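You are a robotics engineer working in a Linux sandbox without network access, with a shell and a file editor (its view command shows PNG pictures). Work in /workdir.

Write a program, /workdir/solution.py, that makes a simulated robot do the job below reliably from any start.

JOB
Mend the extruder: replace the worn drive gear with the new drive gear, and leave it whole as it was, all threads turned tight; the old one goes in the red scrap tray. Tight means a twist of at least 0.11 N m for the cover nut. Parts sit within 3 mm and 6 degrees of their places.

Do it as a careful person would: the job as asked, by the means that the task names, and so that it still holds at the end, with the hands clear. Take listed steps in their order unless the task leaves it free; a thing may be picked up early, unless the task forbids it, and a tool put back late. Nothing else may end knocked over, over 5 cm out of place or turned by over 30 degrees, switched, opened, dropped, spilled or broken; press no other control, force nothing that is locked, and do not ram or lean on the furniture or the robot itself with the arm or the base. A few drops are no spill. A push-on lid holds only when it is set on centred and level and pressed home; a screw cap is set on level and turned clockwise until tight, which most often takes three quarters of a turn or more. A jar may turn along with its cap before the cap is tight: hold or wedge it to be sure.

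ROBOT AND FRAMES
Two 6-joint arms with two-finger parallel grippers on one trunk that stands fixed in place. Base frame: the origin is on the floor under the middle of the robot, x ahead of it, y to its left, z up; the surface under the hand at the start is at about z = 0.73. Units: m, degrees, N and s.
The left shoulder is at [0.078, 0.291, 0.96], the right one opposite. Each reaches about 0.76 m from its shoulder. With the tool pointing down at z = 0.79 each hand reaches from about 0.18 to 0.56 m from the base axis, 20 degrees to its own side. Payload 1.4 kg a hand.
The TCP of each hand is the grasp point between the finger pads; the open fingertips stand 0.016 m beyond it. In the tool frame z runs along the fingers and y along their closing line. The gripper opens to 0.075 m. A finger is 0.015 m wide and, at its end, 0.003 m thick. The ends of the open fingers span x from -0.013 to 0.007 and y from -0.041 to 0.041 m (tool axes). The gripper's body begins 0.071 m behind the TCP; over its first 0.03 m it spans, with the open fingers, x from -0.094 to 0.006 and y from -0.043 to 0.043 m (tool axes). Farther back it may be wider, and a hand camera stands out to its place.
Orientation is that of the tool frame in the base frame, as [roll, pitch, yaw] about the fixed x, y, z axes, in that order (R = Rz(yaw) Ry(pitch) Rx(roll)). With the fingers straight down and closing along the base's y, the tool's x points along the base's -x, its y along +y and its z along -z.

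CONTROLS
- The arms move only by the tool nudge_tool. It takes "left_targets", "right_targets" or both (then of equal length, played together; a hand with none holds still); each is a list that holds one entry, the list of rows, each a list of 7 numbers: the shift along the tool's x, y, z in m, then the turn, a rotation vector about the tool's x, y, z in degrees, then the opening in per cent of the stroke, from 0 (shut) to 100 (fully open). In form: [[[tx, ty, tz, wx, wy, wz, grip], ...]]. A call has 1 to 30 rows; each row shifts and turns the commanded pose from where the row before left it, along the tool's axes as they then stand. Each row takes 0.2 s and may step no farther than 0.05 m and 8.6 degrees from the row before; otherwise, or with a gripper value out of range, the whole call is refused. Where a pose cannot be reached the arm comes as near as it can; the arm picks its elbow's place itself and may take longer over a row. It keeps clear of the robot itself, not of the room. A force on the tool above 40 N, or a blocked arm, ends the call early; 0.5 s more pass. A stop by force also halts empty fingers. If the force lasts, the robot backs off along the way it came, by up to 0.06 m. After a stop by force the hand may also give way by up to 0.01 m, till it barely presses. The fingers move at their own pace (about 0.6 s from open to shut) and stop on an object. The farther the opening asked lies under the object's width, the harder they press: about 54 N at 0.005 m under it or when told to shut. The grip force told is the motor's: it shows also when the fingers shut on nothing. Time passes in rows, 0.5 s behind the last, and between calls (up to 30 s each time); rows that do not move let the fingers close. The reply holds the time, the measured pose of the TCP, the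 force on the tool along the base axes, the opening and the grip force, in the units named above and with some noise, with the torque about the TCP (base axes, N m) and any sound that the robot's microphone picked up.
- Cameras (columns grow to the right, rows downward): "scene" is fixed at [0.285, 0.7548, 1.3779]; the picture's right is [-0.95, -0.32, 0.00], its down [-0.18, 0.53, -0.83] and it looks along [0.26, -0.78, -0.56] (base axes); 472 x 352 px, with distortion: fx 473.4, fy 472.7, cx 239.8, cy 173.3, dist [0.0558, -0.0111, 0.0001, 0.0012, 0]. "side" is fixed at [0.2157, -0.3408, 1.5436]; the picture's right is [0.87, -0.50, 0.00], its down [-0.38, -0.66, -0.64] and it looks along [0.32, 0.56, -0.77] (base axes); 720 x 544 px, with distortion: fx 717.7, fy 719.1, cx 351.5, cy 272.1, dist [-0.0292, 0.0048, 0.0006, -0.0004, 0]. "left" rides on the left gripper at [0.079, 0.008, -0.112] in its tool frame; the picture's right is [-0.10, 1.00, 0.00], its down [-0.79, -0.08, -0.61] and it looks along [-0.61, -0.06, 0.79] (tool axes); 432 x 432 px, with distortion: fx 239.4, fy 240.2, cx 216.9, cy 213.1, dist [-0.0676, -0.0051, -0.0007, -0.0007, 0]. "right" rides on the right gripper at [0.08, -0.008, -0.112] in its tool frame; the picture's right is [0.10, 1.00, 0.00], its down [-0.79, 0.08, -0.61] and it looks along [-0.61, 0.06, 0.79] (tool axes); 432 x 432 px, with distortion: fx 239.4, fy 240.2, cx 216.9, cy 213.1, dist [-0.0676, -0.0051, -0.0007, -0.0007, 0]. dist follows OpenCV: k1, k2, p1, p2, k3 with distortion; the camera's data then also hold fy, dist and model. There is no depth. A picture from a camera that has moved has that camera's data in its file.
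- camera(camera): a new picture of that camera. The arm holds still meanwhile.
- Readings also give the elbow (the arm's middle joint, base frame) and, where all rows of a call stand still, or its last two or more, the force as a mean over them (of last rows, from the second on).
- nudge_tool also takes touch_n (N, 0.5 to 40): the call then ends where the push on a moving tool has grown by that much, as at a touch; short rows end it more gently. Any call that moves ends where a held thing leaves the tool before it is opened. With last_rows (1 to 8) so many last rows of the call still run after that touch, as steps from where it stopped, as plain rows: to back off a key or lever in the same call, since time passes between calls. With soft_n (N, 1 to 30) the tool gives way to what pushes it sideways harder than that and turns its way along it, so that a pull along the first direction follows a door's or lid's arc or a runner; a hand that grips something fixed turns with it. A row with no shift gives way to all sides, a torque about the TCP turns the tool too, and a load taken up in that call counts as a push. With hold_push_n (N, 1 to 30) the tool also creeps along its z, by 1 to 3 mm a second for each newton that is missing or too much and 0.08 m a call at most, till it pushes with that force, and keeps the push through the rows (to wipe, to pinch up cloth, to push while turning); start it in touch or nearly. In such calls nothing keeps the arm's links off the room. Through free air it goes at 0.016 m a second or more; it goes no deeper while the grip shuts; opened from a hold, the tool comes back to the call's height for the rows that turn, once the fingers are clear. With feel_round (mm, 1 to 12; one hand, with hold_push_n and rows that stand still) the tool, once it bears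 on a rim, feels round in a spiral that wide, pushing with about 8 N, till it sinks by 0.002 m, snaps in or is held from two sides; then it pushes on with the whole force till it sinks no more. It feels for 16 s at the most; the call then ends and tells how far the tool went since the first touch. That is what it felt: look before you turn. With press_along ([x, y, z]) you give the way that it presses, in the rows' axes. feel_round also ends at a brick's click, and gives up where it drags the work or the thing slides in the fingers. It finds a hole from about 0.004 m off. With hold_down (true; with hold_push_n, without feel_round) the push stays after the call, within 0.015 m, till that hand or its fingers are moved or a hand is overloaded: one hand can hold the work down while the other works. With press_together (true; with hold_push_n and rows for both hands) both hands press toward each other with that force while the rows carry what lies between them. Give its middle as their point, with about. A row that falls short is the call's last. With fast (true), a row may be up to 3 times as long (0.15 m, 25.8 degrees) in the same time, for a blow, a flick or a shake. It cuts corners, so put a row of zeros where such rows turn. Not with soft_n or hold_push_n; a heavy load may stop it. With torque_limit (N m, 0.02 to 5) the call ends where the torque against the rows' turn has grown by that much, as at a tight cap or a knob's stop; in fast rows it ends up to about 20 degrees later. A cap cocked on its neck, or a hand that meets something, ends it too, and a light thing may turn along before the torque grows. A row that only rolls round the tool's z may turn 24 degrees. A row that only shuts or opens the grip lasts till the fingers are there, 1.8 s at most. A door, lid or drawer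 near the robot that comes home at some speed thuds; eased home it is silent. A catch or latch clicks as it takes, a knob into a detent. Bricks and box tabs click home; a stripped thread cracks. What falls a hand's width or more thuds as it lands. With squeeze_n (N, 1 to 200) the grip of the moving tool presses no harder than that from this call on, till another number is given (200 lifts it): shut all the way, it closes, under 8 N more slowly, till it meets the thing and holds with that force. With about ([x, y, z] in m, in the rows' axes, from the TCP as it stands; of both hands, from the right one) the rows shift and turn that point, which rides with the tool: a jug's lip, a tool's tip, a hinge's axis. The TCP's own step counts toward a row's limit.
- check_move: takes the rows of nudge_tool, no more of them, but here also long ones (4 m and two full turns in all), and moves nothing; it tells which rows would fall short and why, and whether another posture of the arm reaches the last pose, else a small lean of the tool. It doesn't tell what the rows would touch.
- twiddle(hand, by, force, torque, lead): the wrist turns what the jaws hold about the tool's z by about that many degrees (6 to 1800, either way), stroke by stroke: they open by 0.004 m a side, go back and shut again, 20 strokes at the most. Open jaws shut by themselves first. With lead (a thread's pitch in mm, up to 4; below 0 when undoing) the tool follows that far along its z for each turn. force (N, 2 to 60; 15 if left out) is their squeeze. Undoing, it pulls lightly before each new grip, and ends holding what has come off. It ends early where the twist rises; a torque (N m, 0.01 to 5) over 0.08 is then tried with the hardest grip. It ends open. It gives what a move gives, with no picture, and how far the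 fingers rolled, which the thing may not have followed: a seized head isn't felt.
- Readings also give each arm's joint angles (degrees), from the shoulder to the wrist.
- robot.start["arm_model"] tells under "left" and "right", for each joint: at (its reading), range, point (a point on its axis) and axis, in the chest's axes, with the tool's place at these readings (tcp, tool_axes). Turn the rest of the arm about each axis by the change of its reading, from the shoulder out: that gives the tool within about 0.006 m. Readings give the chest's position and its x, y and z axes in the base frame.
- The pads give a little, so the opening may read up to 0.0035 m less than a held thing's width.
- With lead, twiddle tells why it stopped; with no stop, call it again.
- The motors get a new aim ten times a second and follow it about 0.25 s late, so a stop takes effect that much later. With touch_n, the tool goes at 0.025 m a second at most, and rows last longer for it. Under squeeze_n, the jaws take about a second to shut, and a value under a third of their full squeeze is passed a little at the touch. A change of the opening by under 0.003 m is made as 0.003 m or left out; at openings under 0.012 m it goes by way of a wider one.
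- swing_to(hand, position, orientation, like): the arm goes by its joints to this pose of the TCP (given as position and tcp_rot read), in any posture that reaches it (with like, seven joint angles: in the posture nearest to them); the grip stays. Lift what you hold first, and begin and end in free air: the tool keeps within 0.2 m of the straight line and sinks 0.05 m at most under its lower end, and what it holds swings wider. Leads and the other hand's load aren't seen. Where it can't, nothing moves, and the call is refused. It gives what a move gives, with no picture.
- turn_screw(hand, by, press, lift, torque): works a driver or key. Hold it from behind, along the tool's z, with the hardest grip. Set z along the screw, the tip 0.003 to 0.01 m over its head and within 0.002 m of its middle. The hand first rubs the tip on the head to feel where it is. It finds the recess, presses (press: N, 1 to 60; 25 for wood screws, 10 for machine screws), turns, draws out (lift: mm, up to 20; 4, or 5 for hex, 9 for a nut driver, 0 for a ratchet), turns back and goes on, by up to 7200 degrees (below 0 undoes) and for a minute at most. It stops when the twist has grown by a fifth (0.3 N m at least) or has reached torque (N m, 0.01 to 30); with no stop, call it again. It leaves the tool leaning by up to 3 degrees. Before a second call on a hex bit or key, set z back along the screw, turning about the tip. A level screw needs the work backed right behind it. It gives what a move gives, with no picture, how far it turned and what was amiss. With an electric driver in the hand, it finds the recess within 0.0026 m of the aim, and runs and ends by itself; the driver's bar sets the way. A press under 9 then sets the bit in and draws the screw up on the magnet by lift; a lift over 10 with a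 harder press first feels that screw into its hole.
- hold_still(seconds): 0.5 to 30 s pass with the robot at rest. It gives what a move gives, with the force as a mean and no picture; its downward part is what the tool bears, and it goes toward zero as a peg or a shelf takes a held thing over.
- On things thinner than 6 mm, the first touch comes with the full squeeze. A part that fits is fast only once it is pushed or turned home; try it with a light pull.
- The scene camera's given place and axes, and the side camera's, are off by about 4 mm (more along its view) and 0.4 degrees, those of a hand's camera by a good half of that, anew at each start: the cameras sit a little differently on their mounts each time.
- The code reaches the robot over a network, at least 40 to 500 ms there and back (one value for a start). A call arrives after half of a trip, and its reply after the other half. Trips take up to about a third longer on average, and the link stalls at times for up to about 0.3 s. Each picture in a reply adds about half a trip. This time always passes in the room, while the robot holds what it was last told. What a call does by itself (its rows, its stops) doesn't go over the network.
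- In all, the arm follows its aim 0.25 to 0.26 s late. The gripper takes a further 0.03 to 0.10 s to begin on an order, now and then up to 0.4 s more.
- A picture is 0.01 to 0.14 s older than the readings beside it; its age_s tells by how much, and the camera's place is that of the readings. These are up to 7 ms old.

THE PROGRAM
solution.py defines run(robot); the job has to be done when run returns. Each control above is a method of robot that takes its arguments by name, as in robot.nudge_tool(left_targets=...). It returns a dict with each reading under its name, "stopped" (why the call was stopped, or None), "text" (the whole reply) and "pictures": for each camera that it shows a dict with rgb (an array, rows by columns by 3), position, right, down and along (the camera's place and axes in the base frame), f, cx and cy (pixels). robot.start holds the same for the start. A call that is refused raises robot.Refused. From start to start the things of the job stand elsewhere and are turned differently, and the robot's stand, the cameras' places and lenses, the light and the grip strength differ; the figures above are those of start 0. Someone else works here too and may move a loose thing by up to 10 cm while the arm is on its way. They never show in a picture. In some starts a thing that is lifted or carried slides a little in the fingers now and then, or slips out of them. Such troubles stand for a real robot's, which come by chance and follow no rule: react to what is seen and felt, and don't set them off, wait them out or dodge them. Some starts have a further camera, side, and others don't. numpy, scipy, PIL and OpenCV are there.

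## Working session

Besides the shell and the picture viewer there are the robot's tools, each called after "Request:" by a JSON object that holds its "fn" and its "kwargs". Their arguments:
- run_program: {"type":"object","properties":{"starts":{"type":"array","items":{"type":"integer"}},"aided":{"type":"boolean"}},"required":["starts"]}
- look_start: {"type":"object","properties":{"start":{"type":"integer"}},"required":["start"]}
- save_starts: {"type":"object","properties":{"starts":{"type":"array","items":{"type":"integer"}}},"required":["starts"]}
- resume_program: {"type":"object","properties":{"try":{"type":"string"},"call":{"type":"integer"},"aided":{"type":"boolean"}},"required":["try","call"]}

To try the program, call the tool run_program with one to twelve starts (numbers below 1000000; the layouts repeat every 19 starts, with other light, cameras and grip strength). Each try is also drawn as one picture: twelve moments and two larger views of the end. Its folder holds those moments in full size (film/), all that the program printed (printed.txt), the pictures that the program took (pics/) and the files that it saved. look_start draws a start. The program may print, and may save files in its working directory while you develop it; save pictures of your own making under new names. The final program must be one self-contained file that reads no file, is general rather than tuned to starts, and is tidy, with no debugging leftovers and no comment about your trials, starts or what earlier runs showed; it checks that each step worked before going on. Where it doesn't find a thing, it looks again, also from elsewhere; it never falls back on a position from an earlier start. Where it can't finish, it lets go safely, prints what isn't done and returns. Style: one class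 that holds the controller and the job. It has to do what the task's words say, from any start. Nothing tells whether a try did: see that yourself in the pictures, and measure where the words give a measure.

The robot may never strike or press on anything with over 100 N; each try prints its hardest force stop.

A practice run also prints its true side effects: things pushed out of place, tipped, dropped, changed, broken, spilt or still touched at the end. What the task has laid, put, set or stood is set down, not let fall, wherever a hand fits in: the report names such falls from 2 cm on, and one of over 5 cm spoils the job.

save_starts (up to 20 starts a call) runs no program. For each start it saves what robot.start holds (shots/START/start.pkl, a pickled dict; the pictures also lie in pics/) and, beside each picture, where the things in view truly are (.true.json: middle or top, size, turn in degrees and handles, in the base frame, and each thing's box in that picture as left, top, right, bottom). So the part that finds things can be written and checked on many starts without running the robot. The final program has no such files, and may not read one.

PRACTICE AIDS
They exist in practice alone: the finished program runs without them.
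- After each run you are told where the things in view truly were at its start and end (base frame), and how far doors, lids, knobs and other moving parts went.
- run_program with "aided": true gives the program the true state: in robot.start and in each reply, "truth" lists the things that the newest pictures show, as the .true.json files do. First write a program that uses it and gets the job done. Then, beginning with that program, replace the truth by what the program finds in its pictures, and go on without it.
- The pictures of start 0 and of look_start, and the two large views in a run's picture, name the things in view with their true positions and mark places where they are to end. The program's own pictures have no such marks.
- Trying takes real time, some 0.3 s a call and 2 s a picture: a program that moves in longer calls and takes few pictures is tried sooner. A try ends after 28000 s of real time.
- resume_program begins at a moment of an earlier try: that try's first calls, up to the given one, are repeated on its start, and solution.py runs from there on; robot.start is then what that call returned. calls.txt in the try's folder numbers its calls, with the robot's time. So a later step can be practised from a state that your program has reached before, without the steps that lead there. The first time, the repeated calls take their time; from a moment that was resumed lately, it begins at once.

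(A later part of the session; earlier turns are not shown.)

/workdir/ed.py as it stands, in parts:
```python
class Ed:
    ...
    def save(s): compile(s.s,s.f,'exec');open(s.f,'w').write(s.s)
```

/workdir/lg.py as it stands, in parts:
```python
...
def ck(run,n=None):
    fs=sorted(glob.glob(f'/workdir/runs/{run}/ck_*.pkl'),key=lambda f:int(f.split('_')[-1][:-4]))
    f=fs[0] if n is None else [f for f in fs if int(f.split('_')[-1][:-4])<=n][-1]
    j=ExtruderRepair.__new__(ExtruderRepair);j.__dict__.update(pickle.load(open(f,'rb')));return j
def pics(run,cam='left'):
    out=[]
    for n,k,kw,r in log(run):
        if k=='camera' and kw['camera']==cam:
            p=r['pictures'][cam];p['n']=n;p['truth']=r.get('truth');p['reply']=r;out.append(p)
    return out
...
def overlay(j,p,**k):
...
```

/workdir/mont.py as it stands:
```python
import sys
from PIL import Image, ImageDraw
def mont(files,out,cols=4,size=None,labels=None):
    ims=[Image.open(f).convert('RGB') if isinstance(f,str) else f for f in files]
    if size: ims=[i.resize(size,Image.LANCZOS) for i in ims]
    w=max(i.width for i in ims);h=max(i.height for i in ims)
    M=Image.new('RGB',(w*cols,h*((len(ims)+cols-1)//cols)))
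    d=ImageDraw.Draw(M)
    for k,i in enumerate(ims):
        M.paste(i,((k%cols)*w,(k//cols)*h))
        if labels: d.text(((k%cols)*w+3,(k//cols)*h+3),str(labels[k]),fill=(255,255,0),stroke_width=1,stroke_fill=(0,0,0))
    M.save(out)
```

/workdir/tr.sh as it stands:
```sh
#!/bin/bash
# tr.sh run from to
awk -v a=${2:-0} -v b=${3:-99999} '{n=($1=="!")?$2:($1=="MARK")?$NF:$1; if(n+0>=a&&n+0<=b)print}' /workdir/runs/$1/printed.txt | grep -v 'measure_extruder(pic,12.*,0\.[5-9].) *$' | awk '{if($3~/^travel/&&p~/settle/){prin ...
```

Request:
{"fn": "run_program", "kwargs": {"starts": [0,1,2,4,6,16], "aided": true}}

```text
start 0: the program ran to its end; ended at 836 s after 290 calls; force stops 0; side effects: none; picture: runs/030_start0/film.png
truly, at the start (base frame, m): new drive gear middle [0.47, -0.035, 0.747], turned -105.0 degrees; extruder cover middle [0.525, 0.13, 0.804], turned -90.0 degrees; cover nut middle [0.525, 0.165, 0.815], turned -90.0 degrees; cover nut middle [0.525, 0.095, 0.815], turned -90.0 degrees; feed wheel middle [0.525, 0.13, 0.819], turned -90.0 degrees; red scrap tray top [0.577, -0.01, 0.743], turned 153.0 degrees; extruder body middle [0.525, 0.13, 0.78], turned -90.0 degrees; printer repair board middle [0.535, 0.13, 0.741], turned -90.0 degrees; scrap tray middle [0.577, -0.01, 0.75], turned 153.0 degrees
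truly, at the end (base frame, m): new drive gear middle [0.525, 0.13, 0.791], turned -154.0 degrees; extruder cover middle [0.525, 0.13, 0.804], turned -90.0 degrees; cover nut middle [0.526, 0.165, 0.815], turned -65.0 degrees; cover nut middle [0.524, 0.095, 0.815], turned -68.0 degrees; feed wheel middle [0.525, 0.13, 0.819], turned -93.0 degrees; worn drive gear middle [0.575, -0.001, 0.751], turned -19.0 degrees; red scrap tray top [0.577, -0.01, 0.743], turned 153.0 degrees; extruder body middle [0.525, 0.13, 0.78], turned -91.0 degrees; printer repair board middle [0.535, 0.13, 0.741], turned -90.0 degrees; scrap tray middle [0.577, -0.01, 0.75], turned 153.0 degrees; extruder leaflet middle [0.806, 0.156, 0.863], turned -94.0 degrees; yellow bench cloth middle [0.606, -0.333, 0.749], its own corners [[0.542, -0.266, 0.739], [0.591, -0.337, 0.73], [0.579, -0.379, 0.742], [0.66, -0.262, 0.731]], 25% lying open
1)) -> (<-2.2 -33.9 159.6 y-134 t58>,0.59) 
 279  813   look() -> pic <-2.9 3.4 33.7 y-55 t20> w28.8 g52 F[-0.5 -0.1 -0.4] Mz0.00 part<-0.3 -0.4 14.1 y-0 t0> held[ 2.3 -0.  20. ] q0.76 rest[-1.4 -0.8  0.1  0.2 -1.   1.4] TRUE [525. 130. 821.] y-92 t2 body [525. 130. 780.] t0
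 279  813   press_home(feed wheel)
      ! 280 None heard: snap
 282  822    glide(<-2.8 3.4 30.6 y-55 t20>) ->  <-2.5 3.1 31.3 y-55 t20> w28.7 g53 F[ 0.6 -0.2  1.3] Mz-0.04 part<0.2 -0.7 11.8 y-0 t0> held[ 2.3 -0.  20. ] q0.76
 283  822     follow_load(pic,feed wheel) ->  held[ 2.3 -0.1 19.9] raw[ 2.4 -0.1 19.8] q0.74
 283  822     measure_extruder(pic,12,(2,2,2,0.70,0.70,1)) -> (<-2.5 -32.3 158.2 y-135 t58>,0.60) 
 283  822    look() -> pic <-2.7 3.1 31.8 y-56 t20> w28.7 g53 F[ 0.6 -0.2  1.3] Mz-0.04 part<0.0 -0.7 12.3 y-1 t1> held[ 2.3 -0.1 19.9] q0.74 rest[-1.6 -0.6  0.2  0.3 -1.2  1.3] TRUE [526. 130. 819.] y-92 t1 body [525. 130. 781.] t0
 283  822    pull(feed wheel,5)
 284  822      follow_load(pic,feed wheel) ->  held[ 2.3 -0.1 19.9] raw[ 2.3 -0.1 19.9] q0.71
 284  822      measure_extruder(pic,12,(2,2,2,0.70,0.70,1)) -> (<-2.5 -32.3 158.2 y-135 t58>,0.59) 
 284  822     look() -> pic <-2.7 3.1 31.8 y-56 t20> w28.7 g53 F[ 0.6 -0.2  1.3] Mz-0.04 part<0.0 -0.7 12.3 y-1 t1> held[ 2.3 -0.1 19.9] q0.71 rest[-1.6 -0.6  0.2  0.3 -1.2  1.3] TRUE [526. 130. 819.] y-92 t1 body [525. 130. 781.] t0
 285  826     glide(<-2.5 3.1 36.3 y-55 t20>) ->  <-2.3 3.0 31.6 y-56 t20> w28.7 g53 F[-1.  -0.5 -3.2] Mz0.04 part<0.3 -0.8 12.1 y-1 t1> held[ 2.3 -0.1 19.9] q0.71
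 286  826      follow_load(pic,feed wheel) ->  held[ 2.3 -0.1 19.9] raw[ 2.4 -0.1 19.8] q0.68
 286  826      measure_extruder(pic,12,(2,2,2,0.70,0.70,1)) -> (<-2.6 -32.2 158.2 y-136 t58>,0.63) 
 286  826     look() -> pic <-3.0 3.1 31.4 y-56 t20> w28.7 g53 F[-1.  -0.5 -3.2] Mz0.04 part<-0.2 -0.6 11.9 y-2 t1> held[ 2.3 -0.1 19.9] q0.68 rest[-2.1 -0.5 -0.5  0.4 -1.5  1.1] TRUE [526. 130. 819.] y-93 t2 body [526. 130. 781.] t1
 287  829     glide(<-2.5 3.1 31.3 y-55 t20>) ->  <-2.4 3.3 31.5 y-56 t20> w28.7 g53 F[-0.2  0.9 -1.5] Mz0.00 part<0.3 -0.5 12.0 y-1 t1> held[ 2.3 -0.1 19.9] q0.68
 287  829    pull(feed wheel,5) -> False 
 287  829   press_home(feed wheel) -> True 
 287  829  drive_home(feed wheel,-55) -> True 
 287  829  let_go(seat,10)
The extruder is mended.
 288  832 withdraw()
 290  835  travel(<-3.0 3.6 124.1 y-56 t20>,None,False) ->  <-2.7 3.7 127.4 y-56 t20> w49.7 g0 F[-0.7 -0.5  0. ] Mz-0.01
cpu 23.120975257 clock 835.3

start 1: the program ran to its end; ended at 801 s after 303 calls; force stops 0; side effects: none; picture: runs/030_start1/film.png
truly, at the start (base frame, m): new drive gear middle [0.443, -0.023, 0.747], turned 61.0 degrees; extruder cover middle [0.525, 0.18, 0.804], turned -90.0 degrees; cover nut middle [0.525, 0.215, 0.815], turned -90.0 degrees; cover nut middle [0.525, 0.145, 0.815], turned -90.0 degrees; feed wheel middle [0.525, 0.18, 0.819], turned -90.0 degrees; red scrap tray top [0.548, 0.059, 0.743], turned 156.0 degrees; extruder body middle [0.525, 0.18, 0.78], turned -90.0 degrees; printer repair board middle [0.535, 0.18, 0.741], turned -90.0 degrees; scrap tray middle [0.548, 0.059, 0.75], turned 156.0 degrees
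truly, at the end (base frame, m): new drive gear middle [0.525, 0.18, 0.791], turned 15.0 degrees; extruder cover middle [0.526, 0.181, 0.804], turned -92.0 degrees; cover nut middle [0.526, 0.215, 0.815], turned -67.0 degrees; cover nut middle [0.524, 0.145, 0.815], turned -68.0 degrees; feed wheel middle [0.525, 0.18, 0.819], turned -93.0 degrees; worn drive gear middle [0.541, 0.068, 0.751], turned -26.0 degrees; red scrap tray top [0.548, 0.059, 0.743], turned 156.0 degrees; extruder body middle [0.525, 0.18, 0.78], turned -91.0 degrees; printer repair board middle [0.535, 0.18, 0.741], turned -90.0 degrees; scrap tray middle [0.548, 0.059, 0.75], turned 156.0 degrees; extruder leaflet middle [0.785, 0.111, 0.863], turned -86.0 degrees; yellow bench cloth middle [0.606, -0.283, 0.749], its own corners [[0.542, -0.216, 0.739], [0.591, -0.287, 0.73], [0.579, -0.329, 0.742], [0.66, -0.212, 0.731]], 25% lying open
,0.70,1)) -> (<-2.1 -30.0 157.4 y-134 t58>,0.61) 
 292  781   look() -> pic <-2.2 2.3 32.7 y-55 t20> w28.8 g45 F[-0.8 -0.7 -0.1] Mz0.00 part<-0.5 -0.5 13.6 y59 t0> held[ 3.4 -0.1 19.1] q0.67 rest[-1.8 -2.5  0.4  0.  -0.9  1.6] TRUE [525. 180. 821.] y-92 t2 body [525. 180. 780.] t0
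 292  781   press_home(feed wheel)
      ! 293 None heard: snap
 295  789    glide(<-3.0 1.1 30.9 y-55 t20>) ->  <-3.0 1.3 31.0 y-55 t20> w28.8 g46 F[0.4 0.2 0.1] Mz0.03 part<-1.4 -1.6 11.9 y59 t0> held[ 3.4 -0.1 19.1] q0.67
 296  789     follow_load(pic,feed wheel) ->  held[ 3.4 -0.1 19.1] raw[ 3.4 -0.1 19. ] q0.69
 296  789     measure_extruder(pic,12,(2,2,2,0.70,0.70,1)) -> (<-1.9 -28.6 156.0 y-134 t58>,0.62) 
 296  789    look() -> pic <-2.5 2.2 30.6 y-55 t20> w28.8 g46 F[0.4 0.2 0.1] Mz0.03 part<-0.7 -0.7 11.6 y58 t0> held[ 3.4 -0.1 19.1] q0.69 rest[-1.6 -1.2  0.2  0.  -1.1  1.6] TRUE [525. 180. 819.] y-92 t1 body [525. 180. 780.] t0
 296  789    pull(feed wheel,5)
 297  789      follow_load(pic,feed wheel) ->  held[ 3.4 -0.1 19. ] raw[ 3.6 -0.  18.7] q0.66
 297  789      measure_extruder(pic,12,(2,2,2,0.70,0.70,1)) -> (<-2.0 -28.6 156.2 y-134 t58>,0.60) 
 297  789     look() -> pic <-2.4 2.3 30.7 y-55 t20> w28.8 g46 F[0.4 0.2 0.1] Mz0.03 part<-0.7 -0.5 11.7 y58 t0> held[ 3.4 -0.1 19. ] q0.66 rest[-1.6 -1.2  0.3  0.1 -0.9  1.6] TRUE [525. 180. 819.] y-92 t1 body [525. 180. 780.] t0
 298  793     glide(<-3.0 1.3 36.0 y-55 t20>) ->  <-2.3 1.1 31.4 y-55 t20> w28.8 g45 F[-0.9  0.2 -1.2] Mz0.01 part<-0.7 -1.7 12.3 y58 t0> held[ 3.4 -0.1 19. ] q0.66
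 299  793      follow_load(pic,feed wheel) ->  held[ 3.4 -0.1 19. ] raw[ 3.5 -0.1 18.9] q0.69
 299  793      measure_extruder(pic,12,(2,2,2,0.70,0.70,1)) -> (<-2.1 -28.6 156.1 y-134 t58>,0.60) 
 299  793     look() -> pic <-2.3 2.1 30.8 y-55 t20> w28.8 g45 F[-0.9  0.2 -1.2] Mz0.01 part<-0.5 -0.7 11.7 y58 t0> held[ 3.4 -0.1 19. ] q0.69 rest[-2.1 -1.2 -0.1  0.1 -1.4  1.6] TRUE [526. 180. 819.] y-93 t1 body [525. 180. 781.] t1
 300  796     glide(<-3.0 1.3 31.0 y-55 t20>) ->  <-2.0 1.4 31.2 y-55 t20> w28.8 g45 F[-0.5  0.4  0.3] Mz-0.02 part<-0.3 -1.4 12.1 y58 t0> held[ 3.4 -0.1 19. ] q0.69
 300  796    pull(feed wheel,5) -> False 
 300  796   press_home(feed wheel) -> True 
 300  796  drive_home(feed wheel,-55) -> True 
 300  796  let_go(seat,10)
The extruder is mended.
 301  798 withdraw()
 303  801  travel(<-2.3 2.0 123.7 y-55 t20>,None,False) ->  <-2.5 2.2 122.6 y-55 t20> w49.8 g0 F[-1.9  0.  -0.6] Mz-0.01
cpu 24.381487644 clock 801.4

start 2: the program ran to its end; ended at 821 s after 290 calls; force stops 0; side effects: none; picture: runs/030_start2/film.png
truly, at the start (base frame, m): new drive gear middle [0.468, 0.091, 0.747], turned -175.0 degrees; extruder cover middle [0.525, 0.18, 0.804], turned -90.0 degrees; cover nut middle [0.525, 0.215, 0.815], turned -90.0 degrees; cover nut middle [0.525, 0.145, 0.815], turned -90.0 degrees; feed wheel middle [0.525, 0.18, 0.819], turned -90.0 degrees; red scrap tray top [0.546, 0.044, 0.743], turned -175.0 degrees; extruder body middle [0.525, 0.18, 0.78], turned -90.0 degrees; printer repair board middle [0.535, 0.18, 0.741], turned -90.0 degrees; scrap tray middle [0.546, 0.044, 0.75], turned -175.0 degrees
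truly, at the end (base frame, m): new drive gear middle [0.525, 0.18, 0.791], turned 117.0 degrees; extruder cover middle [0.525, 0.18, 0.804], turned -91.0 degrees; cover nut middle [0.526, 0.215, 0.815], turned -64.0 degrees; cover nut middle [0.524, 0.145, 0.815], turned -57.0 degrees; feed wheel middle [0.525, 0.18, 0.819], turned -92.0 degrees; worn drive gear middle [0.537, 0.046, 0.751], turned -28.0 degrees; red scrap tray top [0.546, 0.044, 0.743], turned -175.0 degrees; extruder body middle [0.525, 0.18, 0.78], turned -91.0 degrees; printer repair board middle [0.535, 0.18, 0.741], turned -90.0 degrees; scrap tray middle [0.546, 0.044, 0.75], turned -175.0 degrees; extruder leaflet middle [0.805, 0.18, 0.863], turned -80.0 degrees; yellow bench cloth middle [0.606, -0.283, 0.749], its own corners [[0.542, -0.216, 0.739], [0.591, -0.287, 0.73], [0.579, -0.329, 0.742], [0.66, -0.212, 0.731]], 25% lying open
,0.70,1)) -> (<-1.9 -33.5 159.5 y-135 t58>,0.57) 
 279  798   look() -> pic <-0.7 1.9 33.3 y-55 t20> w28.7 g54 F[ 1.  -0.2  1.1] Mz0.04 part<0.6 0.1 13.2 y-1 t0> held[ 4.8  0.  19.7] q0.76 rest[-1.1 -1.4  0.3 -0.4 -1.3  1. ] TRUE [525. 180. 820.] y-92 t2 body [525. 180. 780.] t0
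 279  798   press_home(feed wheel)
      ! 280 None heard: snap
 282  807    glide(<-1.1 2.5 31.1 y-55 t20>) ->  <-0.8 2.5 31.6 y-55 t20> w28.7 g55 F[-1.7 -0.7 -0.2] Mz-0.01 part<0.3 0.6 11.5 y-1 t0> held[ 4.8  0.  19.7] q0.76
 283  807     follow_load(pic,feed wheel) ->  held[ 4.7  0.  19.6] raw[ 4.7  0.  19.6] q0.78
 283  807     measure_extruder(pic,12,(2,2,2,0.70,0.70,1)) -> (<-1.6 -32.4 158.5 y-134 t58>,0.56) 
 283  807    look() -> pic <-0.9 1.3 31.6 y-55 t20> w28.7 g55 F[-1.7 -0.7 -0.2] Mz-0.01 part<0.4 -0.6 11.6 y-2 t0> held[ 4.7  0.  19.6] q0.78 rest[-1.4 -2.   0.2 -0.3 -1.4  1.1] TRUE [525. 180. 819.] y-92 t1 body [525. 180. 781.] t0
 283  807    pull(feed wheel,5)
 284  807      follow_load(pic,feed wheel) ->  held[ 4.8  0.1 19.6] raw[ 4.9  0.1 19.3] q0.78
 284  807      measure_extruder(pic,12,(2,2,2,0.70,0.70,1)) -> (<-1.5 -32.4 158.5 y-134 t58>,0.53) 
 284  807     look() -> pic <-1.0 1.3 31.6 y-55 t20> w28.7 g55 F[-1.7 -0.7 -0.2] Mz-0.01 part<0.4 -0.5 11.6 y-2 t0> held[ 4.8  0.1 19.6] q0.78 rest[-1.5 -2.   0.1 -0.3 -1.5  1.1] TRUE [525. 180. 819.] y-92 t1 body [525. 180. 781.] t0
 285  811     glide(<-0.8 2.5 36.6 y-55 t20>) ->  <-0.6 2.0 32.4 y-55 t20> w28.7 g54 F[-1.2 -0.3 -3.1] Mz0.03 part<0.6 0.2 12.3 y-2 t1> held[ 4.8  0.1 19.6] q0.78
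 286  811      follow_load(pic,feed wheel) ->  held[ 4.8  0.  19.6] raw[ 5.   0.1 19.3] q0.77
 286  811      measure_extruder(pic,12,(2,2,2,0.70,0.70,1)) -> (<-1.7 -32.4 158.3 y-134 t58>,0.57) 
 286  811     look() -> pic <-1.2 1.3 31.9 y-56 t20> w28.7 g54 F[-1.2 -0.3 -3.1] Mz0.03 part<0.1 -0.6 11.9 y-3 t0> held[ 4.8  0.  19.6] q0.77 rest[-2.  -1.6 -0.4 -0.4 -1.9  0.9] TRUE [526. 180. 819.] y-92 t2 body [525. 180. 781.] t1
 287  814     glide(<-0.8 2.5 31.6 y-55 t20>) ->  <-0.9 1.9 32.0 y-55 t20> w28.7 g54 F[-0.7 -0.4 -1.5] Mz-0.02 part<0.4 0.0 12.0 y-2 t0> held[ 4.8  0.  19.6] q0.77
 287  814    pull(feed wheel,5) -> False 
 287  814   press_home(feed wheel) -> True 
 287  814  drive_home(feed wheel,-55) -> True 
 287  814  let_go(seat,10)
The extruder is mended.
 288  817 withdraw()
 290  820  travel(<-3.0 2.8 125.3 y-55 t20>,None,False) ->  <-3.2 2.4 124.0 y-55 t20> w49.6 g0 F[-1.1  0.3 -0.6] Mz0.00
cpu 22.094704753 clock 820.5

start 4: the program ran to its end; ended at 816 s after 329 calls; force stops 0; side effects: none; picture: runs/030_start4/film.png
truly, at the start (base frame, m): new drive gear middle [0.396, 0.028, 0.737], turned -93.0 degrees; extruder cover middle [0.525, 0.08, 0.804], turned -90.0 degrees; cover nut middle [0.525, 0.115, 0.815], turned -90.0 degrees; cover nut middle [0.525, 0.045, 0.815], turned -90.0 degrees; feed wheel middle [0.525, 0.08, 0.819], turned -90.0 degrees; red scrap tray top [0.595, -0.041, 0.743], turned -101.0 degrees; extruder body middle [0.525, 0.08, 0.78], turned -90.0 degrees; printer repair board middle [0.535, 0.08, 0.741], turned -90.0 degrees; scrap tray middle [0.595, -0.041, 0.75], turned -101.0 degrees
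truly, at the end (base frame, m): new drive gear middle [0.525, 0.081, 0.791], turned 154.0 degrees; extruder cover middle [0.525, 0.081, 0.804], turned -90.0 degrees; cover nut middle [0.526, 0.115, 0.815], turned -89.0 degrees; cover nut middle [0.524, 0.045, 0.815], turned -127.0 degrees; feed wheel middle [0.525, 0.08, 0.819], turned -94.0 degrees; worn drive gear middle [0.605, -0.024, 0.751], turned -14.0 degrees; red scrap tray top [0.595, -0.041, 0.743], turned -101.0 degrees; extruder body middle [0.525, 0.08, 0.78], turned -91.0 degrees; printer repair board middle [0.535, 0.08, 0.741], turned -90.0 degrees; scrap tray middle [0.595, -0.041, 0.75], turned -101.0 degrees; extruder leaflet middle [0.78, 0.08, 0.863], turned -90.0 degrees; yellow bench cloth middle [0.606, -0.383, 0.749], its own corners [[0.542, -0.316, 0.739], [0.591, -0.387, 0.73], [0.579, -0.429, 0.742], [0.66, -0.312, 0.731]], 25% lying open
0.70,1)) -> (<-1.1 -31.6 162.7 y-135 t58>,0.68) 
 318  797   look() -> pic <-3.2 3.8 31.6 y-55 t20> w29.0 g35 F[ 0.  -0.8  0.2] Mz0.03 part<-0.2 -0.5 12.9 y-1 t1> held[ 1.6 -0.1 19.4] q0.70 rest[ 0.4 -0.2  0.6 -0.1 -0.6  0.7] TRUE [525.  80. 821.] y-92 t1 body [525.  80. 780.] t0
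 318  797   press_home(feed wheel)
      ! 319 None heard: snap
 321  805    glide(<-2.8 2.9 27.4 y-55 t20>) ->  <-2.4 3.7 27.6 y-55 t20> w28.8 g34 F[ 0.6 -0.2  1.5] Mz0.00 part<0.5 -0.6 8.9 y-0 t0> held[ 1.6 -0.1 19.4] q0.70
 322  805     follow_load(pic,feed wheel) ->  held[ 1.1  0.1 16.1] raw[ 1.1  0.1 16.1] q0.76
 322  805     measure_extruder(pic,12,(2,2,2,0.70,0.70,1)) -> (<-1.1 -28.1 159.6 y-134 t58>,0.66) 
 322  805    look() -> pic <-2.6 3.3 27.9 y-55 t21> w28.8 g34 F[ 0.6 -0.2  1.5] Mz0.00 part<0.2 -0.4 12.4 y-2 t2> held[ 1.1  0.1 16.1] q0.76 rest[ 0.6 -0.3  1.2 -0.3 -0.6  0.7] TRUE [525.  80. 819.] y-94 t0 body [525.  80. 780.] t0
 322  805    pull(feed wheel,5)
 323  805      follow_load(pic,feed wheel) ->  held[ 1.1  0.2 16.1] raw[ 1.1  0.2 16.1] q0.73
 323  805      measure_extruder(pic,12,(2,2,2,0.70,0.70,1)) -> (<-1.1 -28.1 159.6 y-134 t58>,0.66) 
 323  805     look() -> pic <-2.3 3.9 27.6 y-55 t21> w28.8 g34 F[ 0.6 -0.2  1.5] Mz0.00 part<0.6 0.2 12.1 y-3 t2> held[ 1.1  0.2 16.1] q0.73 rest[ 0.9  0.3  0.9 -0.3 -0.5  0.8] TRUE [525.  80. 819.] y-94 t0 body [525.  80. 780.] t0
 324  808     glide(<-2.4 3.7 32.6 y-55 t20>) ->  <-2.6 3.5 28.1 y-54 t20> w28.8 g34 F[-0.8  0.8 -2.2] Mz0.03 part<0.1 -0.1 12.6 y-2 t2> held[ 1.1  0.2 16.1] q0.73
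 325  808      follow_load(pic,feed wheel) ->  held[ 1.1  0.2 16.1] raw[ 1.1  0.2 16.1] q0.71
 325  808      measure_extruder(pic,12,(2,2,2,0.70,0.70,1)) -> (<-0.9 -28.0 159.5 y-134 t58>,0.60) 
 325  808     look() -> pic <-2.6 3.0 27.4 y-55 t20> w28.8 g34 F[-0.8  0.8 -2.2] Mz0.03 part<0.1 -0.5 11.9 y-3 t2> held[ 1.1  0.2 16.1] q0.71 rest[ 0.8 -0.2  0.3 -0.2 -0.5  0.5] TRUE [525.  80. 819.] y-94 t0 body [525.  80. 781.] t0
 326  810     glide(<-2.4 3.7 27.6 y-55 t20>) ->  <-2.9 3.5 27.9 y-54 t20> w28.8 g34 F[ 0.4  0.6 -0.1] Mz0.03 part<-0.2 -0.1 12.4 y-2 t2> held[ 1.1  0.2 16.1] q0.71
 326  810    pull(feed wheel,5) -> False 
 326  810   press_home(feed wheel) -> True 
 326  810  drive_home(feed wheel,-55) -> True 
 326  810  let_go(seat,10)
The extruder is mended.
 327  812 withdraw()
 329  816  travel(<-4.1 3.8 124.4 y-54 t20>,None,False) ->  <-4.0 3.7 128.4 y-54 t20> w49.8 g0 F[-1.3  0.5 -0.9] Mz-0.02
cpu 26.217583533 clock 816.1

start 6: the program ran to its end; ended at 956 s after 329 calls; force stops 0; side effects: ex body tipped; ex body was pushed out of place; picture: runs/030_start6/film.png
truly, at the start (base frame, m): new drive gear middle [0.395, 0.014, 0.737], turned 88.0 degrees; extruder cover middle [0.525, 0.08, 0.804], turned -90.0 degrees; cover nut middle [0.525, 0.115, 0.815], turned -90.0 degrees; cover nut middle [0.525, 0.045, 0.815], turned -90.0 degrees; feed wheel middle [0.525, 0.08, 0.819], turned -90.0 degrees; red scrap tray top [0.575, -0.12, 0.743], turned -90.0 degrees; extruder body middle [0.525, 0.08, 0.78], turned -90.0 degrees; printer repair board middle [0.535, 0.08, 0.741], turned -90.0 degrees; scrap tray middle [0.575, -0.12, 0.75], turned -90.0 degrees
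truly, at the end (base frame, m): new drive gear middle [0.42, 0.088, 0.77], turned 78.0 degrees; extruder cover middle [0.407, 0.086, 0.773], turned -78.0 degrees; cover nut middle [0.389, 0.118, 0.77], turned 99.0 degrees; cover nut middle [0.47, 0.007, 0.746], turned -157.0 degrees; feed wheel middle [0.559, 0.259, 0.745], turned -40.0 degrees; worn drive gear middle [0.589, -0.107, 0.751], turned -34.0 degrees; red scrap tray top [0.575, -0.12, 0.743], turned -90.0 degrees; extruder body middle [0.43, 0.09, 0.769], turned -78.0 degrees; printer repair board middle [0.535, 0.08, 0.741], turned -90.0 degrees; scrap tray middle [0.575, -0.12, 0.75], turned -90.0 degrees; extruder leaflet middle [0.842, 0.042, 0.863], turned -83.0 degrees; yellow bench cloth middle [0.606, -0.383, 0.749], its own corners [[0.542, -0.316, 0.739], [0.591, -0.387, 0.73], [0.579, -0.429, 0.742], [0.66, -0.312, 0.731]], 25% lying open
t1> held[ 4.8  0.3 15.4] q0.76 rest[-0.2  1.  -0.6 -1.6 -0.8  1. ] TRUE [525.  44. 820.] y166 t1 body [525.  80. 781.] t1
 317  925     glide(<-0.4 -31.7 39.5 y-76 t19>) ->  <0.1 -31.3 32.8 y-76 t19> w21.6 g53 F[-0.1  0.7 -1.7] Mz0.00 part<0.5 -31.6 16.7 y-66 t1> held[ 4.8  0.3 15.4] q0.76
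 318  925      follow_load(pic,cover nut 2) ->  held[ 4.8  0.3 15.4] raw[ 5.   0.3 15.1] q0.75
 318  925      measure_extruder(pic,12,(2,2,2,0.70,0.70,1)) -> (<7.4 -48.9 127.3 y-165 t56>,0.28) 
 319  925      follow_load(pic,cover nut 2) ->  held[ 4.9  0.3 15.3] raw[ 5.   0.3 15.1] q0.70
 319  925      measure_extruder(pic,30,(10,10,10,2,2,4)) -> (<6.7 -48.9 127.2 y-164 t56>,0.31) 
 319  925      find_extruder()
 320  930       travel(<-103.4 102.5 95.8 y21 t0>,None,False) ->  <-103.6 100.5 95.0 y20 t0> w21.6 g53 F[0.9 0.1 0.5] Mz0.04 part<-108.3 99.1 79.7 y30 t20> held[ 4.9  0.3 15.3] q0.70
 321  930       follow_load(pic,cover nut 2) ->  held[-1.2  0.2 20.5] raw[-1.2  0.2 20.5] q0.54
 321  930       measure_extruder(pic,100,(20,20,5,1,1,8)) -> (<-210.1 115.7 319.1 y-84 t39>,0.57) 
Trying again: the extruder was out of sight.
 321  930 put_on(cover nut 2)
Stopped: the cover nut 2 is out of reach. Not done: put on the cover nut 2, put on the feed wheel
 321  930 withdraw()
 321  930  park(cover nut 2)
 322  938    settle(<-215.2 6.1 -29.8 y-43 t17>) ->  <-214.5 6.0 -26.7 y-43 t18> w21.6 g54 F[0.1 0.  0.2] Mz0.00 part<-209.5 0.7 -45.9 y-33 t0> held[-1.2  0.2 20.5] q0.54
 322  938   travel(<-215.2 6.1 -29.8 y-43 t17>) ->  <-214.5 6.0 -26.7 y-43 t18> w21.6 g54 F[0.1 0.  0.2] Mz0.00 part<-209.5 0.7 -45.9 y-33 t0> held[-1.2  0.2 20.5] q0.54
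 323  938   follow_load(pic,cover nut 2) ->  held[-1.8 -0.4 22.2] raw[-1.  -0.1 21.5] q0.60
 323  938   set_down(<-215.6 7.3 -40.3 y-43 t17>)
 324  942    glide(<-215.6 7.3 -41.3 y-43 t17>,3) ->  <-214.4 6.3 -39.2 y-43 t17> w21.6 g53 F[-0.5  1.3 -0.7] Mz-0.02 part<-209.0 -0.2 -59.9 y-29 t0> held[-1.8 -0.4 22.2] q0.60
 325  945    glide(<-215.6 7.3 -45.3 y-43 t17>,4) ->  <-214.2 6.5 -41.7 y-43 t18> w21.6 g53 F[-1.4  0.2  1.2] Mz0.04 part<-208.8 -0.1 -62.4 y-29 t0> held[-1.8 -0.4 22.2] q0.60
 326  948    glide(<-215.6 7.3 -49.3 y-43 t17>,4) ->  <-214.1 6.3 -41.8 y-43 t18> w21.6 g53 F[-1.7 -0.1  1.9] Mz0.00 part<-208.6 -0.2 -62.5 y-29 t0> held[-1.8 -0.4 22.2] q0.60
 326  948   let_go(loose)
 329  955  travel(<-213.6 7.5 125.8 y-43 t17>,None,False) ->  <-213.6 7.2 132.5 y-43 t18> w47.5 g0 F[-0.9  0.8  1. ] Mz-0.03
cpu 29.739964061 clock 955.3

start 16: the program ran to its end; ended at 924 s after 318 calls; force stops 0; side effects: none; picture: runs/030_start16/film.png
truly, at the start (base frame, m): new drive gear middle [0.437, -0.138, 0.747], turned -118.0 degrees; extruder cover middle [0.525, 0.08, 0.804], turned -90.0 degrees; cover nut middle [0.525, 0.115, 0.815], turned -90.0 degrees; cover nut middle [0.525, 0.045, 0.815], turned -90.0 degrees; feed wheel middle [0.525, 0.08, 0.819], turned -90.0 degrees; red scrap tray top [0.575, -0.12, 0.743], turned -90.0 degrees; extruder body middle [0.525, 0.08, 0.78], turned -90.0 degrees; printer repair board middle [0.535, 0.08, 0.741], turned -90.0 degrees; scrap tray middle [0.575, -0.12, 0.75], turned -90.0 degrees
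truly, at the end (base frame, m): new drive gear middle [0.525, 0.08, 0.791], turned -168.0 degrees; extruder cover middle [0.526, 0.08, 0.804], turned -91.0 degrees; cover nut middle [0.526, 0.115, 0.815], turned 15.0 degrees; cover nut middle [0.525, 0.045, 0.815], turned 157.0 degrees; feed wheel middle [0.525, 0.08, 0.819], turned -93.0 degrees; worn drive gear middle [0.591, -0.11, 0.751], turned -39.0 degrees; red scrap tray top [0.575, -0.12, 0.743], turned -90.0 degrees; extruder body middle [0.525, 0.08, 0.78], turned -91.0 degrees; printer repair board middle [0.535, 0.08, 0.741], turned -90.0 degrees; scrap tray middle [0.575, -0.12, 0.75], turned -90.0 degrees; extruder leaflet middle [0.829, 0.064, 0.863], turned -80.0 degrees; yellow bench cloth middle [0.606, -0.383, 0.749], its own corners [[0.542, -0.316, 0.739], [0.591, -0.387, 0.73], [0.579, -0.429, 0.742], [0.66, -0.312, 0.731]], 25% lying open
)) -> (<0.6 -31.7 165.2 y-134 t58>,0.48) 
 307  900   look() -> pic <-2.7 3.0 33.7 y-55 t20> w28.9 g52 F[ 3.2 -1.3 -0.3] Mz-0.01 part<-0.5 -0.4 13.3 y29 t0> held[ 3.3 -0.2 20.6] q0.66 rest[-2.   0.5  0.1 -0.6 -2.7  0.9] TRUE [525.  80. 821.] y-92 t3 body [525.  80. 780.] t0
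 307  900   press_home(feed wheel)
      ! 308 None heard: snap
 310  909    glide(<-3.1 3.5 31.2 y-55 t20>) ->  <-2.8 2.7 31.6 y-55 t20> w28.5 g51 F[ 1.3 -0.3  0.4] Mz0.04 part<-0.7 -0.7 11.2 y29 t0> held[ 3.3 -0.2 20.6] q0.66
 311  909     follow_load(pic,feed wheel) ->  held[ 3.3 -0.1 20.6] raw[ 3.4 -0.1 20.5] q0.72
 311  909     measure_extruder(pic,12,(2,2,2,0.70,0.70,1)) -> (<0.6 -30.4 163.6 y-134 t58>,0.50) 
 311  909    look() -> pic <-2.8 2.0 31.2 y-55 t21> w28.5 g51 F[ 1.3 -0.3  0.4] Mz0.04 part<-0.5 -1.4 10.7 y58 t1> held[ 3.3 -0.1 20.6] q0.72 rest[-1.8  1.2 -0.4 -0.8 -2.9  1. ] TRUE [526.  80. 819.] y-93 t2 body [525.  80. 781.] t0
 311  909    pull(feed wheel,5)
 312  909      follow_load(pic,feed wheel) ->  held[ 3.3 -0.1 20.6] raw[ 3.3 -0.1 20.6] q0.73
 312  909      measure_extruder(pic,12,(2,2,2,0.70,0.70,1)) -> (<0.6 -30.3 163.5 y-134 t58>,0.50) 
 312  909     look() -> pic <-2.9 1.9 31.1 y-55 t21> w28.5 g51 F[ 1.3 -0.3  0.4] Mz0.04 part<-0.4 -1.5 10.6 y58 t1> held[ 3.3 -0.1 20.6] q0.73 rest[-1.8  1.  -0.5 -0.6 -3.   1. ] TRUE [526.  80. 819.] y-93 t2 body [525.  80. 781.] t0
 313  914     glide(<-2.8 2.7 36.6 y-55 t20>) ->  <-2.0 2.6 32.8 y-55 t20> w28.9 g51 F[ 4.9 -2.7  0.5] Mz-0.01 part<0.3 -0.7 12.3 y58 t0> held[ 3.3 -0.1 20.6] q0.73
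 314  914      follow_load(pic,feed wheel) ->  held[ 3.3 -0.2 20.6] raw[ 3.3 -0.2 20.6] q0.76
 314  914      measure_extruder(pic,12,(2,2,2,0.70,0.70,1)) -> (<0.3 -30.4 163.8 y-134 t59>,0.51) 
 314  914     look() -> pic <-3.3 2.0 32.3 y-56 t21> w28.9 g51 F[ 4.9 -2.7  0.5] Mz-0.01 part<-0.7 -1.4 11.9 y58 t1> held[ 3.3 -0.2 20.6] q0.76 rest[-3.1  1.3 -0.4 -0.8 -3.7  0.6] TRUE [526.  80. 819.] y-93 t2 body [526.  80. 781.] t1
 315  918     glide(<-2.8 2.7 31.6 y-55 t20>) ->  <-1.6 3.0 32.0 y-55 t20> w28.9 g51 F[-1.1  1.4 -0.1] Mz-0.02 part<0.7 -0.4 11.5 y58 t0> held[ 3.3 -0.2 20.6] q0.76
 315  918    pull(feed wheel,5) -> False 
 315  918   press_home(feed wheel) -> True 
 315  918  drive_home(feed wheel,-55) -> True 
 315  918  let_go(seat,10)
The extruder is mended.
 316  920 withdraw()
 318  924  travel(<-2.4 3.9 125.8 y-55 t20>,None,False) ->  <-15.8 10.6 120.5 y-55 t20> w49.8 g0 F[-3.4  0.4 -1.5] Mz-0.03
cpu 25.67572672 clock 924.3
```

```bash
cd /workdir; grep -n 'MARK\|Trying\|Stopped' runs/030_start6/printed.txt; W=200 ./tr.sh 030_start6 280 321
```

```text
2:MARK survey None call 0
32:MARK take_off feed wheel call 15
70:MARK take_off cover nut 1 call 32
136:MARK take_off cover nut 2 call 70
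211:MARK take_off cover call 117
242:MARK scrap worn gear call 134
295:MARK put_on new gear call 164
375:MARK put_on cover call 210
417:MARK put_on cover nut 1 call 229
535:MARK put_on cover nut 2 call 291
590:Trying again: the extruder was out of sight.
592:Stopped: the cover nut 2 is out of reach. Not done: put on the cover nut 2, put on the feed wheel
 280 821 stroke(cover nut 1,60,-105) -> True <4.7 36.5 34.6 y-106 t20> w20.9 g36 F[-6.1 2.1 0.8] Mz0.06
 281 826 stroke(cover nut 1,60,-105) -> True <4.6 38.0 33.8 y-106 t20> w21.1 g33 F[-5.6 1.8 -0.4] Mz0.03
 282 832 stroke(cover nut 1,60,-105) -> True <6.9 38.1 34.6 y-106 t19> w20.6 g36 F[5.2 0.4 2.5] Mz0.06
 283 837 stroke(cover nut 1,60,-105) -> True <3.7 36.4 32.8 y-106 t20> w20.9 g36 F[-5.2 2.1 0.4] Mz0.06
 284 842 stroke(cover nut 1,60,-105) -> True <4.4 36.1 32.5 y-106 t20> w21.1 g33 F[-6.6 1.4 0.2] Mz0.02
 285 848 stroke(cover nut 1,60,-105) -> True <6.4 36.8 33.6 y-106 t20> w20.9 g36 F[ 3.9 -0.5 1.3] Mz-0.01
 ! 286 stopped in row 15 (left hand): the torque grew by the amount asked; the commanded pose is now the measured one stopped in row 15 (left hand): the torque grew by the amount asked; the comma
 286 852 stroke(cover nut 1,60,-105) -> False <-1.8 37.1 31.5 y-20 t20> w20.6 g36 F[-0.6 -0.2 -1.2] Mz-0.16
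 286 852 tighten(cover nut 1,-105)
 290 858 tighten(cover nut 1,-105) -> True 
 290 858 drive_home(cover nut 1,1.26) -> True 
 290 858 let_go(seat,10)
MARK put_on cover nut 2 call 291
 291 861 put_on(cover nut 2)
 291 861 fetch(cover nut 2)
 291 861 pick_up(cover nut 2,[482.3 6.5 764. ],None,(20,26,32,38))
 292 868 travel(<-57.5 -77.1 -12.2 y39 t20>,41) -> <-52.4 -78.3 -12.6 y40 t20> w40.6 g0 F[ 0.2 -0.8 0.1] Mz0.01
 293 868 measure_loose(pic,cover nut 2,24,0.10) -> True [484. 6.7 751. ]<-53.1 -74.8 -60.2 y49 t0> q0.76 TRUE [474. 5. 746.] y-81 t0 body [525. 80. 780.] t0
 294 873 settle(<-55.8 -76.9 -40.2 y39 t20>) -> <-56.4 -76.8 -35.8 y39 t20> w40.6 g0 F[-0.2 0.1 0.2] Mz0.03
 295 873 measure_loose(pic,cover nut 2,8,0.10) -> True [483.2 6.9 751. ]<-54.0 -74.6 -60.2 y49 t0> q0.75 TRUE [474. 5. 746.] y-81 t0 body [525. 80. 780.] t0
 296 877 settle(<-56.7 -76.6 -40.2 y39 t20>) -> <-58.5 -77.0 -41.1 y39 t20> w40.6 g0 F[-2.1 1.7 -0.4] Mz-0.01
 297 877 measure_loose(pic,cover nut 2,8,0.10) -> True [483.3 7.2 751. ]<-53.8 -74.3 -60.2 y49 t1> q0.77 TRUE [474. 5. 746.] y-81 t0 body [525. 80. 780.] t0
 298 881 settle(<-56.6 -76.3 -40.2 y39 t20>) -> <-57.1 -75.2 -41.8 y39 t20> w40.6 g0 F[-0.2 0. 0.9] Mz0.02
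 299 881 measure_loose(pic,cover nut 2,8,0.10) -> True [483.6 7.4 751. ]<-53.4 -74.1 -60.2 y49 t1> q0.77 TRUE [474. 5. 746.] y-81 t0 body [525. 80. 780.] t0
 300 886 settle(<-56.3 -76.1 -40.2 y39 t20>) -> <-57.5 -75.1 -42.3 y39 t20> w40.6 g0 F[-0.7 0.2 0.4] Mz0.02
 301 886 measure_loose(pic,cover nut 2,8,0.10) -> True [483.4 6.9 750.9]<-53.7 -74.7 -60.3 y49 t1> q0.77 TRUE [474. 5. 746.] y-81 t0 body [525. 80. 780.] t0
 302 890 settle(<-56.6 -76.6 -40.3 y39 t20>) -> <-57.2 -76.5 -41.9 y39 t20> w40.6 g0 F[-0.6 -0.6 -0.9] Mz-0.02
 303 892 close_on(cover nut 2,<-53.7 -74.7 -60.3 y49 t1>) -> <-56.9 -76.4 -41.9 y39 t20> w21.6 g53 F[ 0.5 -0.9 0.2] Mz-0.01
 304 892 measure_loose(pic,cover nut 2,6,0.10) -> False [483.4 6.9 750.9]<-53.7 -74.7 -60.3 y49 t1> q0.22 TRUE [474. 5. 746.] y-81 t0 body [525. 80. 780.] t0
 304 892 offer(cover nut 2,-6.24,0)
 305 899 travel(<-3.5 -34.6 54.9 y-6 t20>) -> <-5.3 -35.4 52.5 y-6 t20> w21.6 g53 F[ 4.3 -1.7 -0.5] Mz-0.02 part<-1.8 -35.7 34.0 y4 t0> held[ 3. 0. 18.5] q0.22
 306 899 follow_load(pic,cover nut 2) -> held[ 3.3 0.2 17.3] raw[ 4. 0.3 16.2] q0.67
 306 899 look() -> pic <-3.9 -34.4 51.1 y-6 t20> w21.6 g53 F[ 4.3 -1.7 -0.5] Mz-0.02 part<-1.1 -34.6 33.8 y4 t0> held[ 3.3 0.2 17.3] q0.67 rest[ 1.3 1. -1.3 -0.6 -0.3 0.4] TRUE [526. 45. 840.]
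 307 903 settle(<-2.8 -34.9 37.9 y-6 t20>) -> <-4.1 -34.1 31.4 y-6 t19> w21.6 g53 F[ 0.5 0.3 -2.6] Mz0.01 part<-1.5 -34.1 14.0 y4 t0> held[ 3.3 0.2 17.3] q0.67
 308 903 follow_load(pic,cover nut 2) -> held[ 3.9 0.2 16.6] raw[ 4.9 0.3 15.1] q0.74
 308 903 look() -> pic <-4.6 -33.8 31.5 y-6 t20> w21.6 g53 F[ 0.5 0.3 -2.6] Mz0.01 part<-2.7 -34.0 14.6 y3 t1> held[ 3.9 0.2 16.6] q0.74 rest[ 0.8 1.3 -1.2 -1.4 -0.4 0.1] TRUE [525. 44. 820.] 
 309 908 settle(<-1.9 -35.0 37.4 y-6 t20>) -> <-4.2 -34.8 31.7 y-6 t19> w21.6 g53 F[-0.9 -0.3 2.3] Mz0.00 part<-2.5 -34.8 14.8 y3 t1> held[ 3.9 0.2 16.6] q0.74
 310 908 follow_load(pic,cover nut 2) -> held[ 4.2 0.3 16.1] raw[ 5.1 0.4 14.8] q0.73
 310 908 look() -> pic <-4.1 -33.7 32.2 y-8 t19> w21.6 g53 F[-0.9 -0.3 2.3] Mz0.00 part<-2.9 -33.7 15.6 y2 t1> held[ 4.2 0.3 16.1] q0.73 rest[ 0.9 2.3 -0.7 -1.5 -0.3 -1.3] TRUE [525. 44. 820.] 
 311 912 settle(<-1.5 -35.1 37.1 y-6 t20>) -> <-1.7 -33.1 35.6 y-6 t20> w21.6 g53 F[ 0.2 -0.4 0.7] Mz-0.02 part<-0.2 -32.9 19.0 y3 t0> held[ 4.2 0.3 16.1] q0.73
 312 912 follow_load(pic,cover nut 2) -> held[ 4.6 0.4 15.5] raw[ 3.1 0.3 16.7] q0.59
 312 912 measure_extruder(pic,12,(2,2,2,0.70,0.70,1)) -> (<31.9 -38.7 150.1 y-98 t57>,0.49) 
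 312 912 look() -> pic <-2.1 -33.6 35.6 y-7 t20> w21.6 g53 F[ 0.2 -0.4 0.7] Mz-0.02 part<-1.1 -33.3 19.5 y2 t0> held[ 4.6 0.4 15.5] q0.59 rest[ 0.5 1.8 -0.6 -1.7 -0.3 -1.7] TRUE [528. 44. 824.]
 313 916 glide(<-1.0 -35.3 28.7 y-6 t20>,1.50,1.00) -> <0.1 -34.5 33.3 y-6 t20> w21.6 g53 F[-1.7 1.3 0.5] Mz0.00 part<1.2 -34.2 17.1 y3 t0> held[ 4.6 0.4 15.5] q0.59
 313 916 drive_home(cover nut 2,-6.24)
 314 916 follow_load(pic,cover nut 2) -> held[ 4.7 0.4 15.3] raw[ 5.4 0.5 14.1] q0.65
 314 916 look() -> pic <0.5 -36.9 33.4 y-6 t20> w21.6 g53 F[-1.7 1.3 0.5] Mz0.00 part<1.4 -36.4 17.5 y4 t1> held[ 4.7 0.4 15.3] q0.65 rest[ 0.9 -0.6 -0.4 -1.3 -0.3 -1.3] TRUE [530. 44. 822.] y-
 314 916 catch_thread(cover nut 2)
 315 920 pull(cover nut 2,7)
 316 920 follow_load(pic,cover nut 2) -> held[ 4.8 0.3 15.4] raw[ 4.7 0.3 15.6] q0.76
 316 920 look() -> pic <-1.1 -32.5 32.5 y-73 t19> w21.6 g53 F[ 4.9 -0.7 2.2] Mz-0.01 part<-0.5 -32.9 16.4 y-63 t1> held[ 4.8 0.3 15.4] q0.76 rest[-0.2 1. -0.6 -1.6 -0.8 1. ] TRUE [525. 44. 
 317 925 glide(<-0.4 -31.7 39.5 y-76 t19>) -> <0.1 -31.3 32.8 y-76 t19> w21.6 g53 F[-0.1 0.7 -1.7] Mz0.00 part<0.5 -31.6 16.7 y-66 t1> held[ 4.8 0.3 15.4] q0.76
 318 925 follow_load(pic,cover nut 2) -> held[ 4.8 0.3 15.4] raw[ 5. 0.3 15.1] q0.75
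 318 925 measure_extruder(pic,12,(2,2,2,0.70,0.70,1)) -> (<7.4 -48.9 127.3 y-165 t56>,0.28) 
 319 925 follow_load(pic,cover nut 2) -> held[ 4.9 0.3 15.3] raw[ 5. 0.3 15.1] q0.70
 319 925 measure_extruder(pic,30,(10,10,10,2,2,4)) -> (<6.7 -48.9 127.2 y-164 t56>,0.31) 
 319 925 find_extruder()
 320 930 travel(<-103.4 102.5 95.8 y21 t0>,None,False) -> <-103.6 100.5 95.0 y20 t0> w21.6 g53 F[0.9 0.1 0.5] Mz0.04 part<-108.3 99.1 79.7 y30 t20> held[ 4.9 0.3 15.3] q0.70
 321 930 follow_load(pic,cover nut 2) -> held[-1.2 0.2 20.5] raw[-1.2 0.2 20.5] q0.54
 321 930 measure_extruder(pic,100,(20,20,5,1,1,8)) -> (<-210.1 115.7 319.1 y-84 t39>,0.57) 
 321 930 put_on(cover nut 2)
 321 930 withdraw()
 321 930 park(cover nut 2)
```

View /workdir/runs/030_start6/film.png

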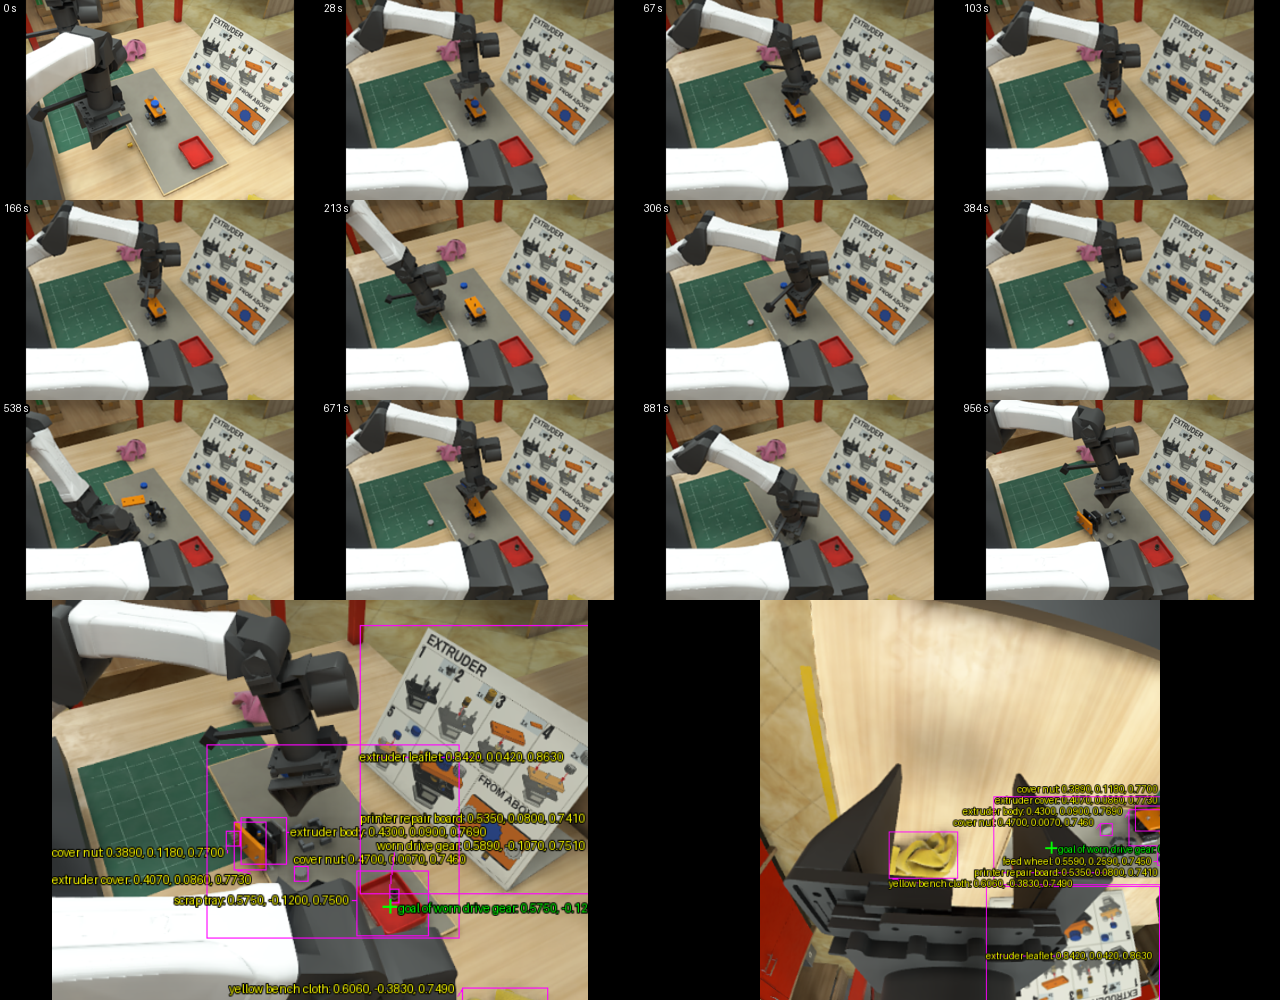

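```bash
cd /workdir && cat > v1.py <<'EOF'
import sys
from lg import *
run=sys.argv[1];ns=list(map(int,sys.argv[2].split(',')));half=tuple(map(int,sys.argv[3].split(','))) if len(sys.argv)>3 else (110,100)
j=ck(run,ns[0]);P={p['n']:p for p in pics(run)}
ims=[overlay(j,P[n],half=half,z=(600 if len(ns)<=4 else 420)/half[0]/2) for n in ns]
c=2 if len(ns)<=4 else 3
W=max(i.width for i in ims);H=max(i.height for i in ims);m=Image.new('RGB',(W*c,H*((len(ims)+c-1)//c)))
for k,(n,i) in enumerate(zip(ns,ims)):
    m.paste(i,(k%c*W,k//c*H));ImageDraw.Draw(m).text((k%c*W+4,k//c*H+4),str(n),fill='yellow')
m.save('pics/v.png')
EOF
python3 v1.py 030_start6 308,314,316,318; grep -n 'measure_extruder' runs/030_start6/printed.txt | awk '{print $2, $NF}' | sed 's/t[0-9]*>,//' | tr '\n' ' '
```

```text
3 0.76) 5 0.62) 7 0.58) 9 0.84) 11 0.66) 17 0.54) 19 0.55) 21 0.57) 23 0.56) 24 0.56) 26 0.59) 34 0.66) 36 0.54) 52 0.58) 53 0.58) 55 0.56) 62 0.59) 63 0.56) 65 0.58) 72 0.72) 74 0.64) 99 0.69) 100 0.71) 102 0.68) 109 0.68) 110 0.71) 112 0.52) 120 0.86) 122 0.76) 124 0.81) 126 0.77) 128 0.89) 136 0.57) 136 0.41) 138 0.63) 140 0.66) 142 0.69) 144 0.61) 201 0.63) 203 0.63) 205 0.65) 207 0.62) 209 0.60) 218 0.75) 220 0.82) 222 0.78) 224 0.80) 226 0.78) 228 0.65) 237 0.70) 239 0.65) 241 0.63) 243 0.68) 245 0.69) 247 0.65) 249 0.64) 253 0.63) 255 0.66) 257 0.71) 259 0.59) 261 0.59) 263 0.57) 267 0.62) 269 0.62) 271 0.61) 306 0.51) 308 0.50) 310 0.51) 312 0.49) 314 0.50) 316 0.63) 318 0.28) 319 0.31) 321 0.57) 
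```

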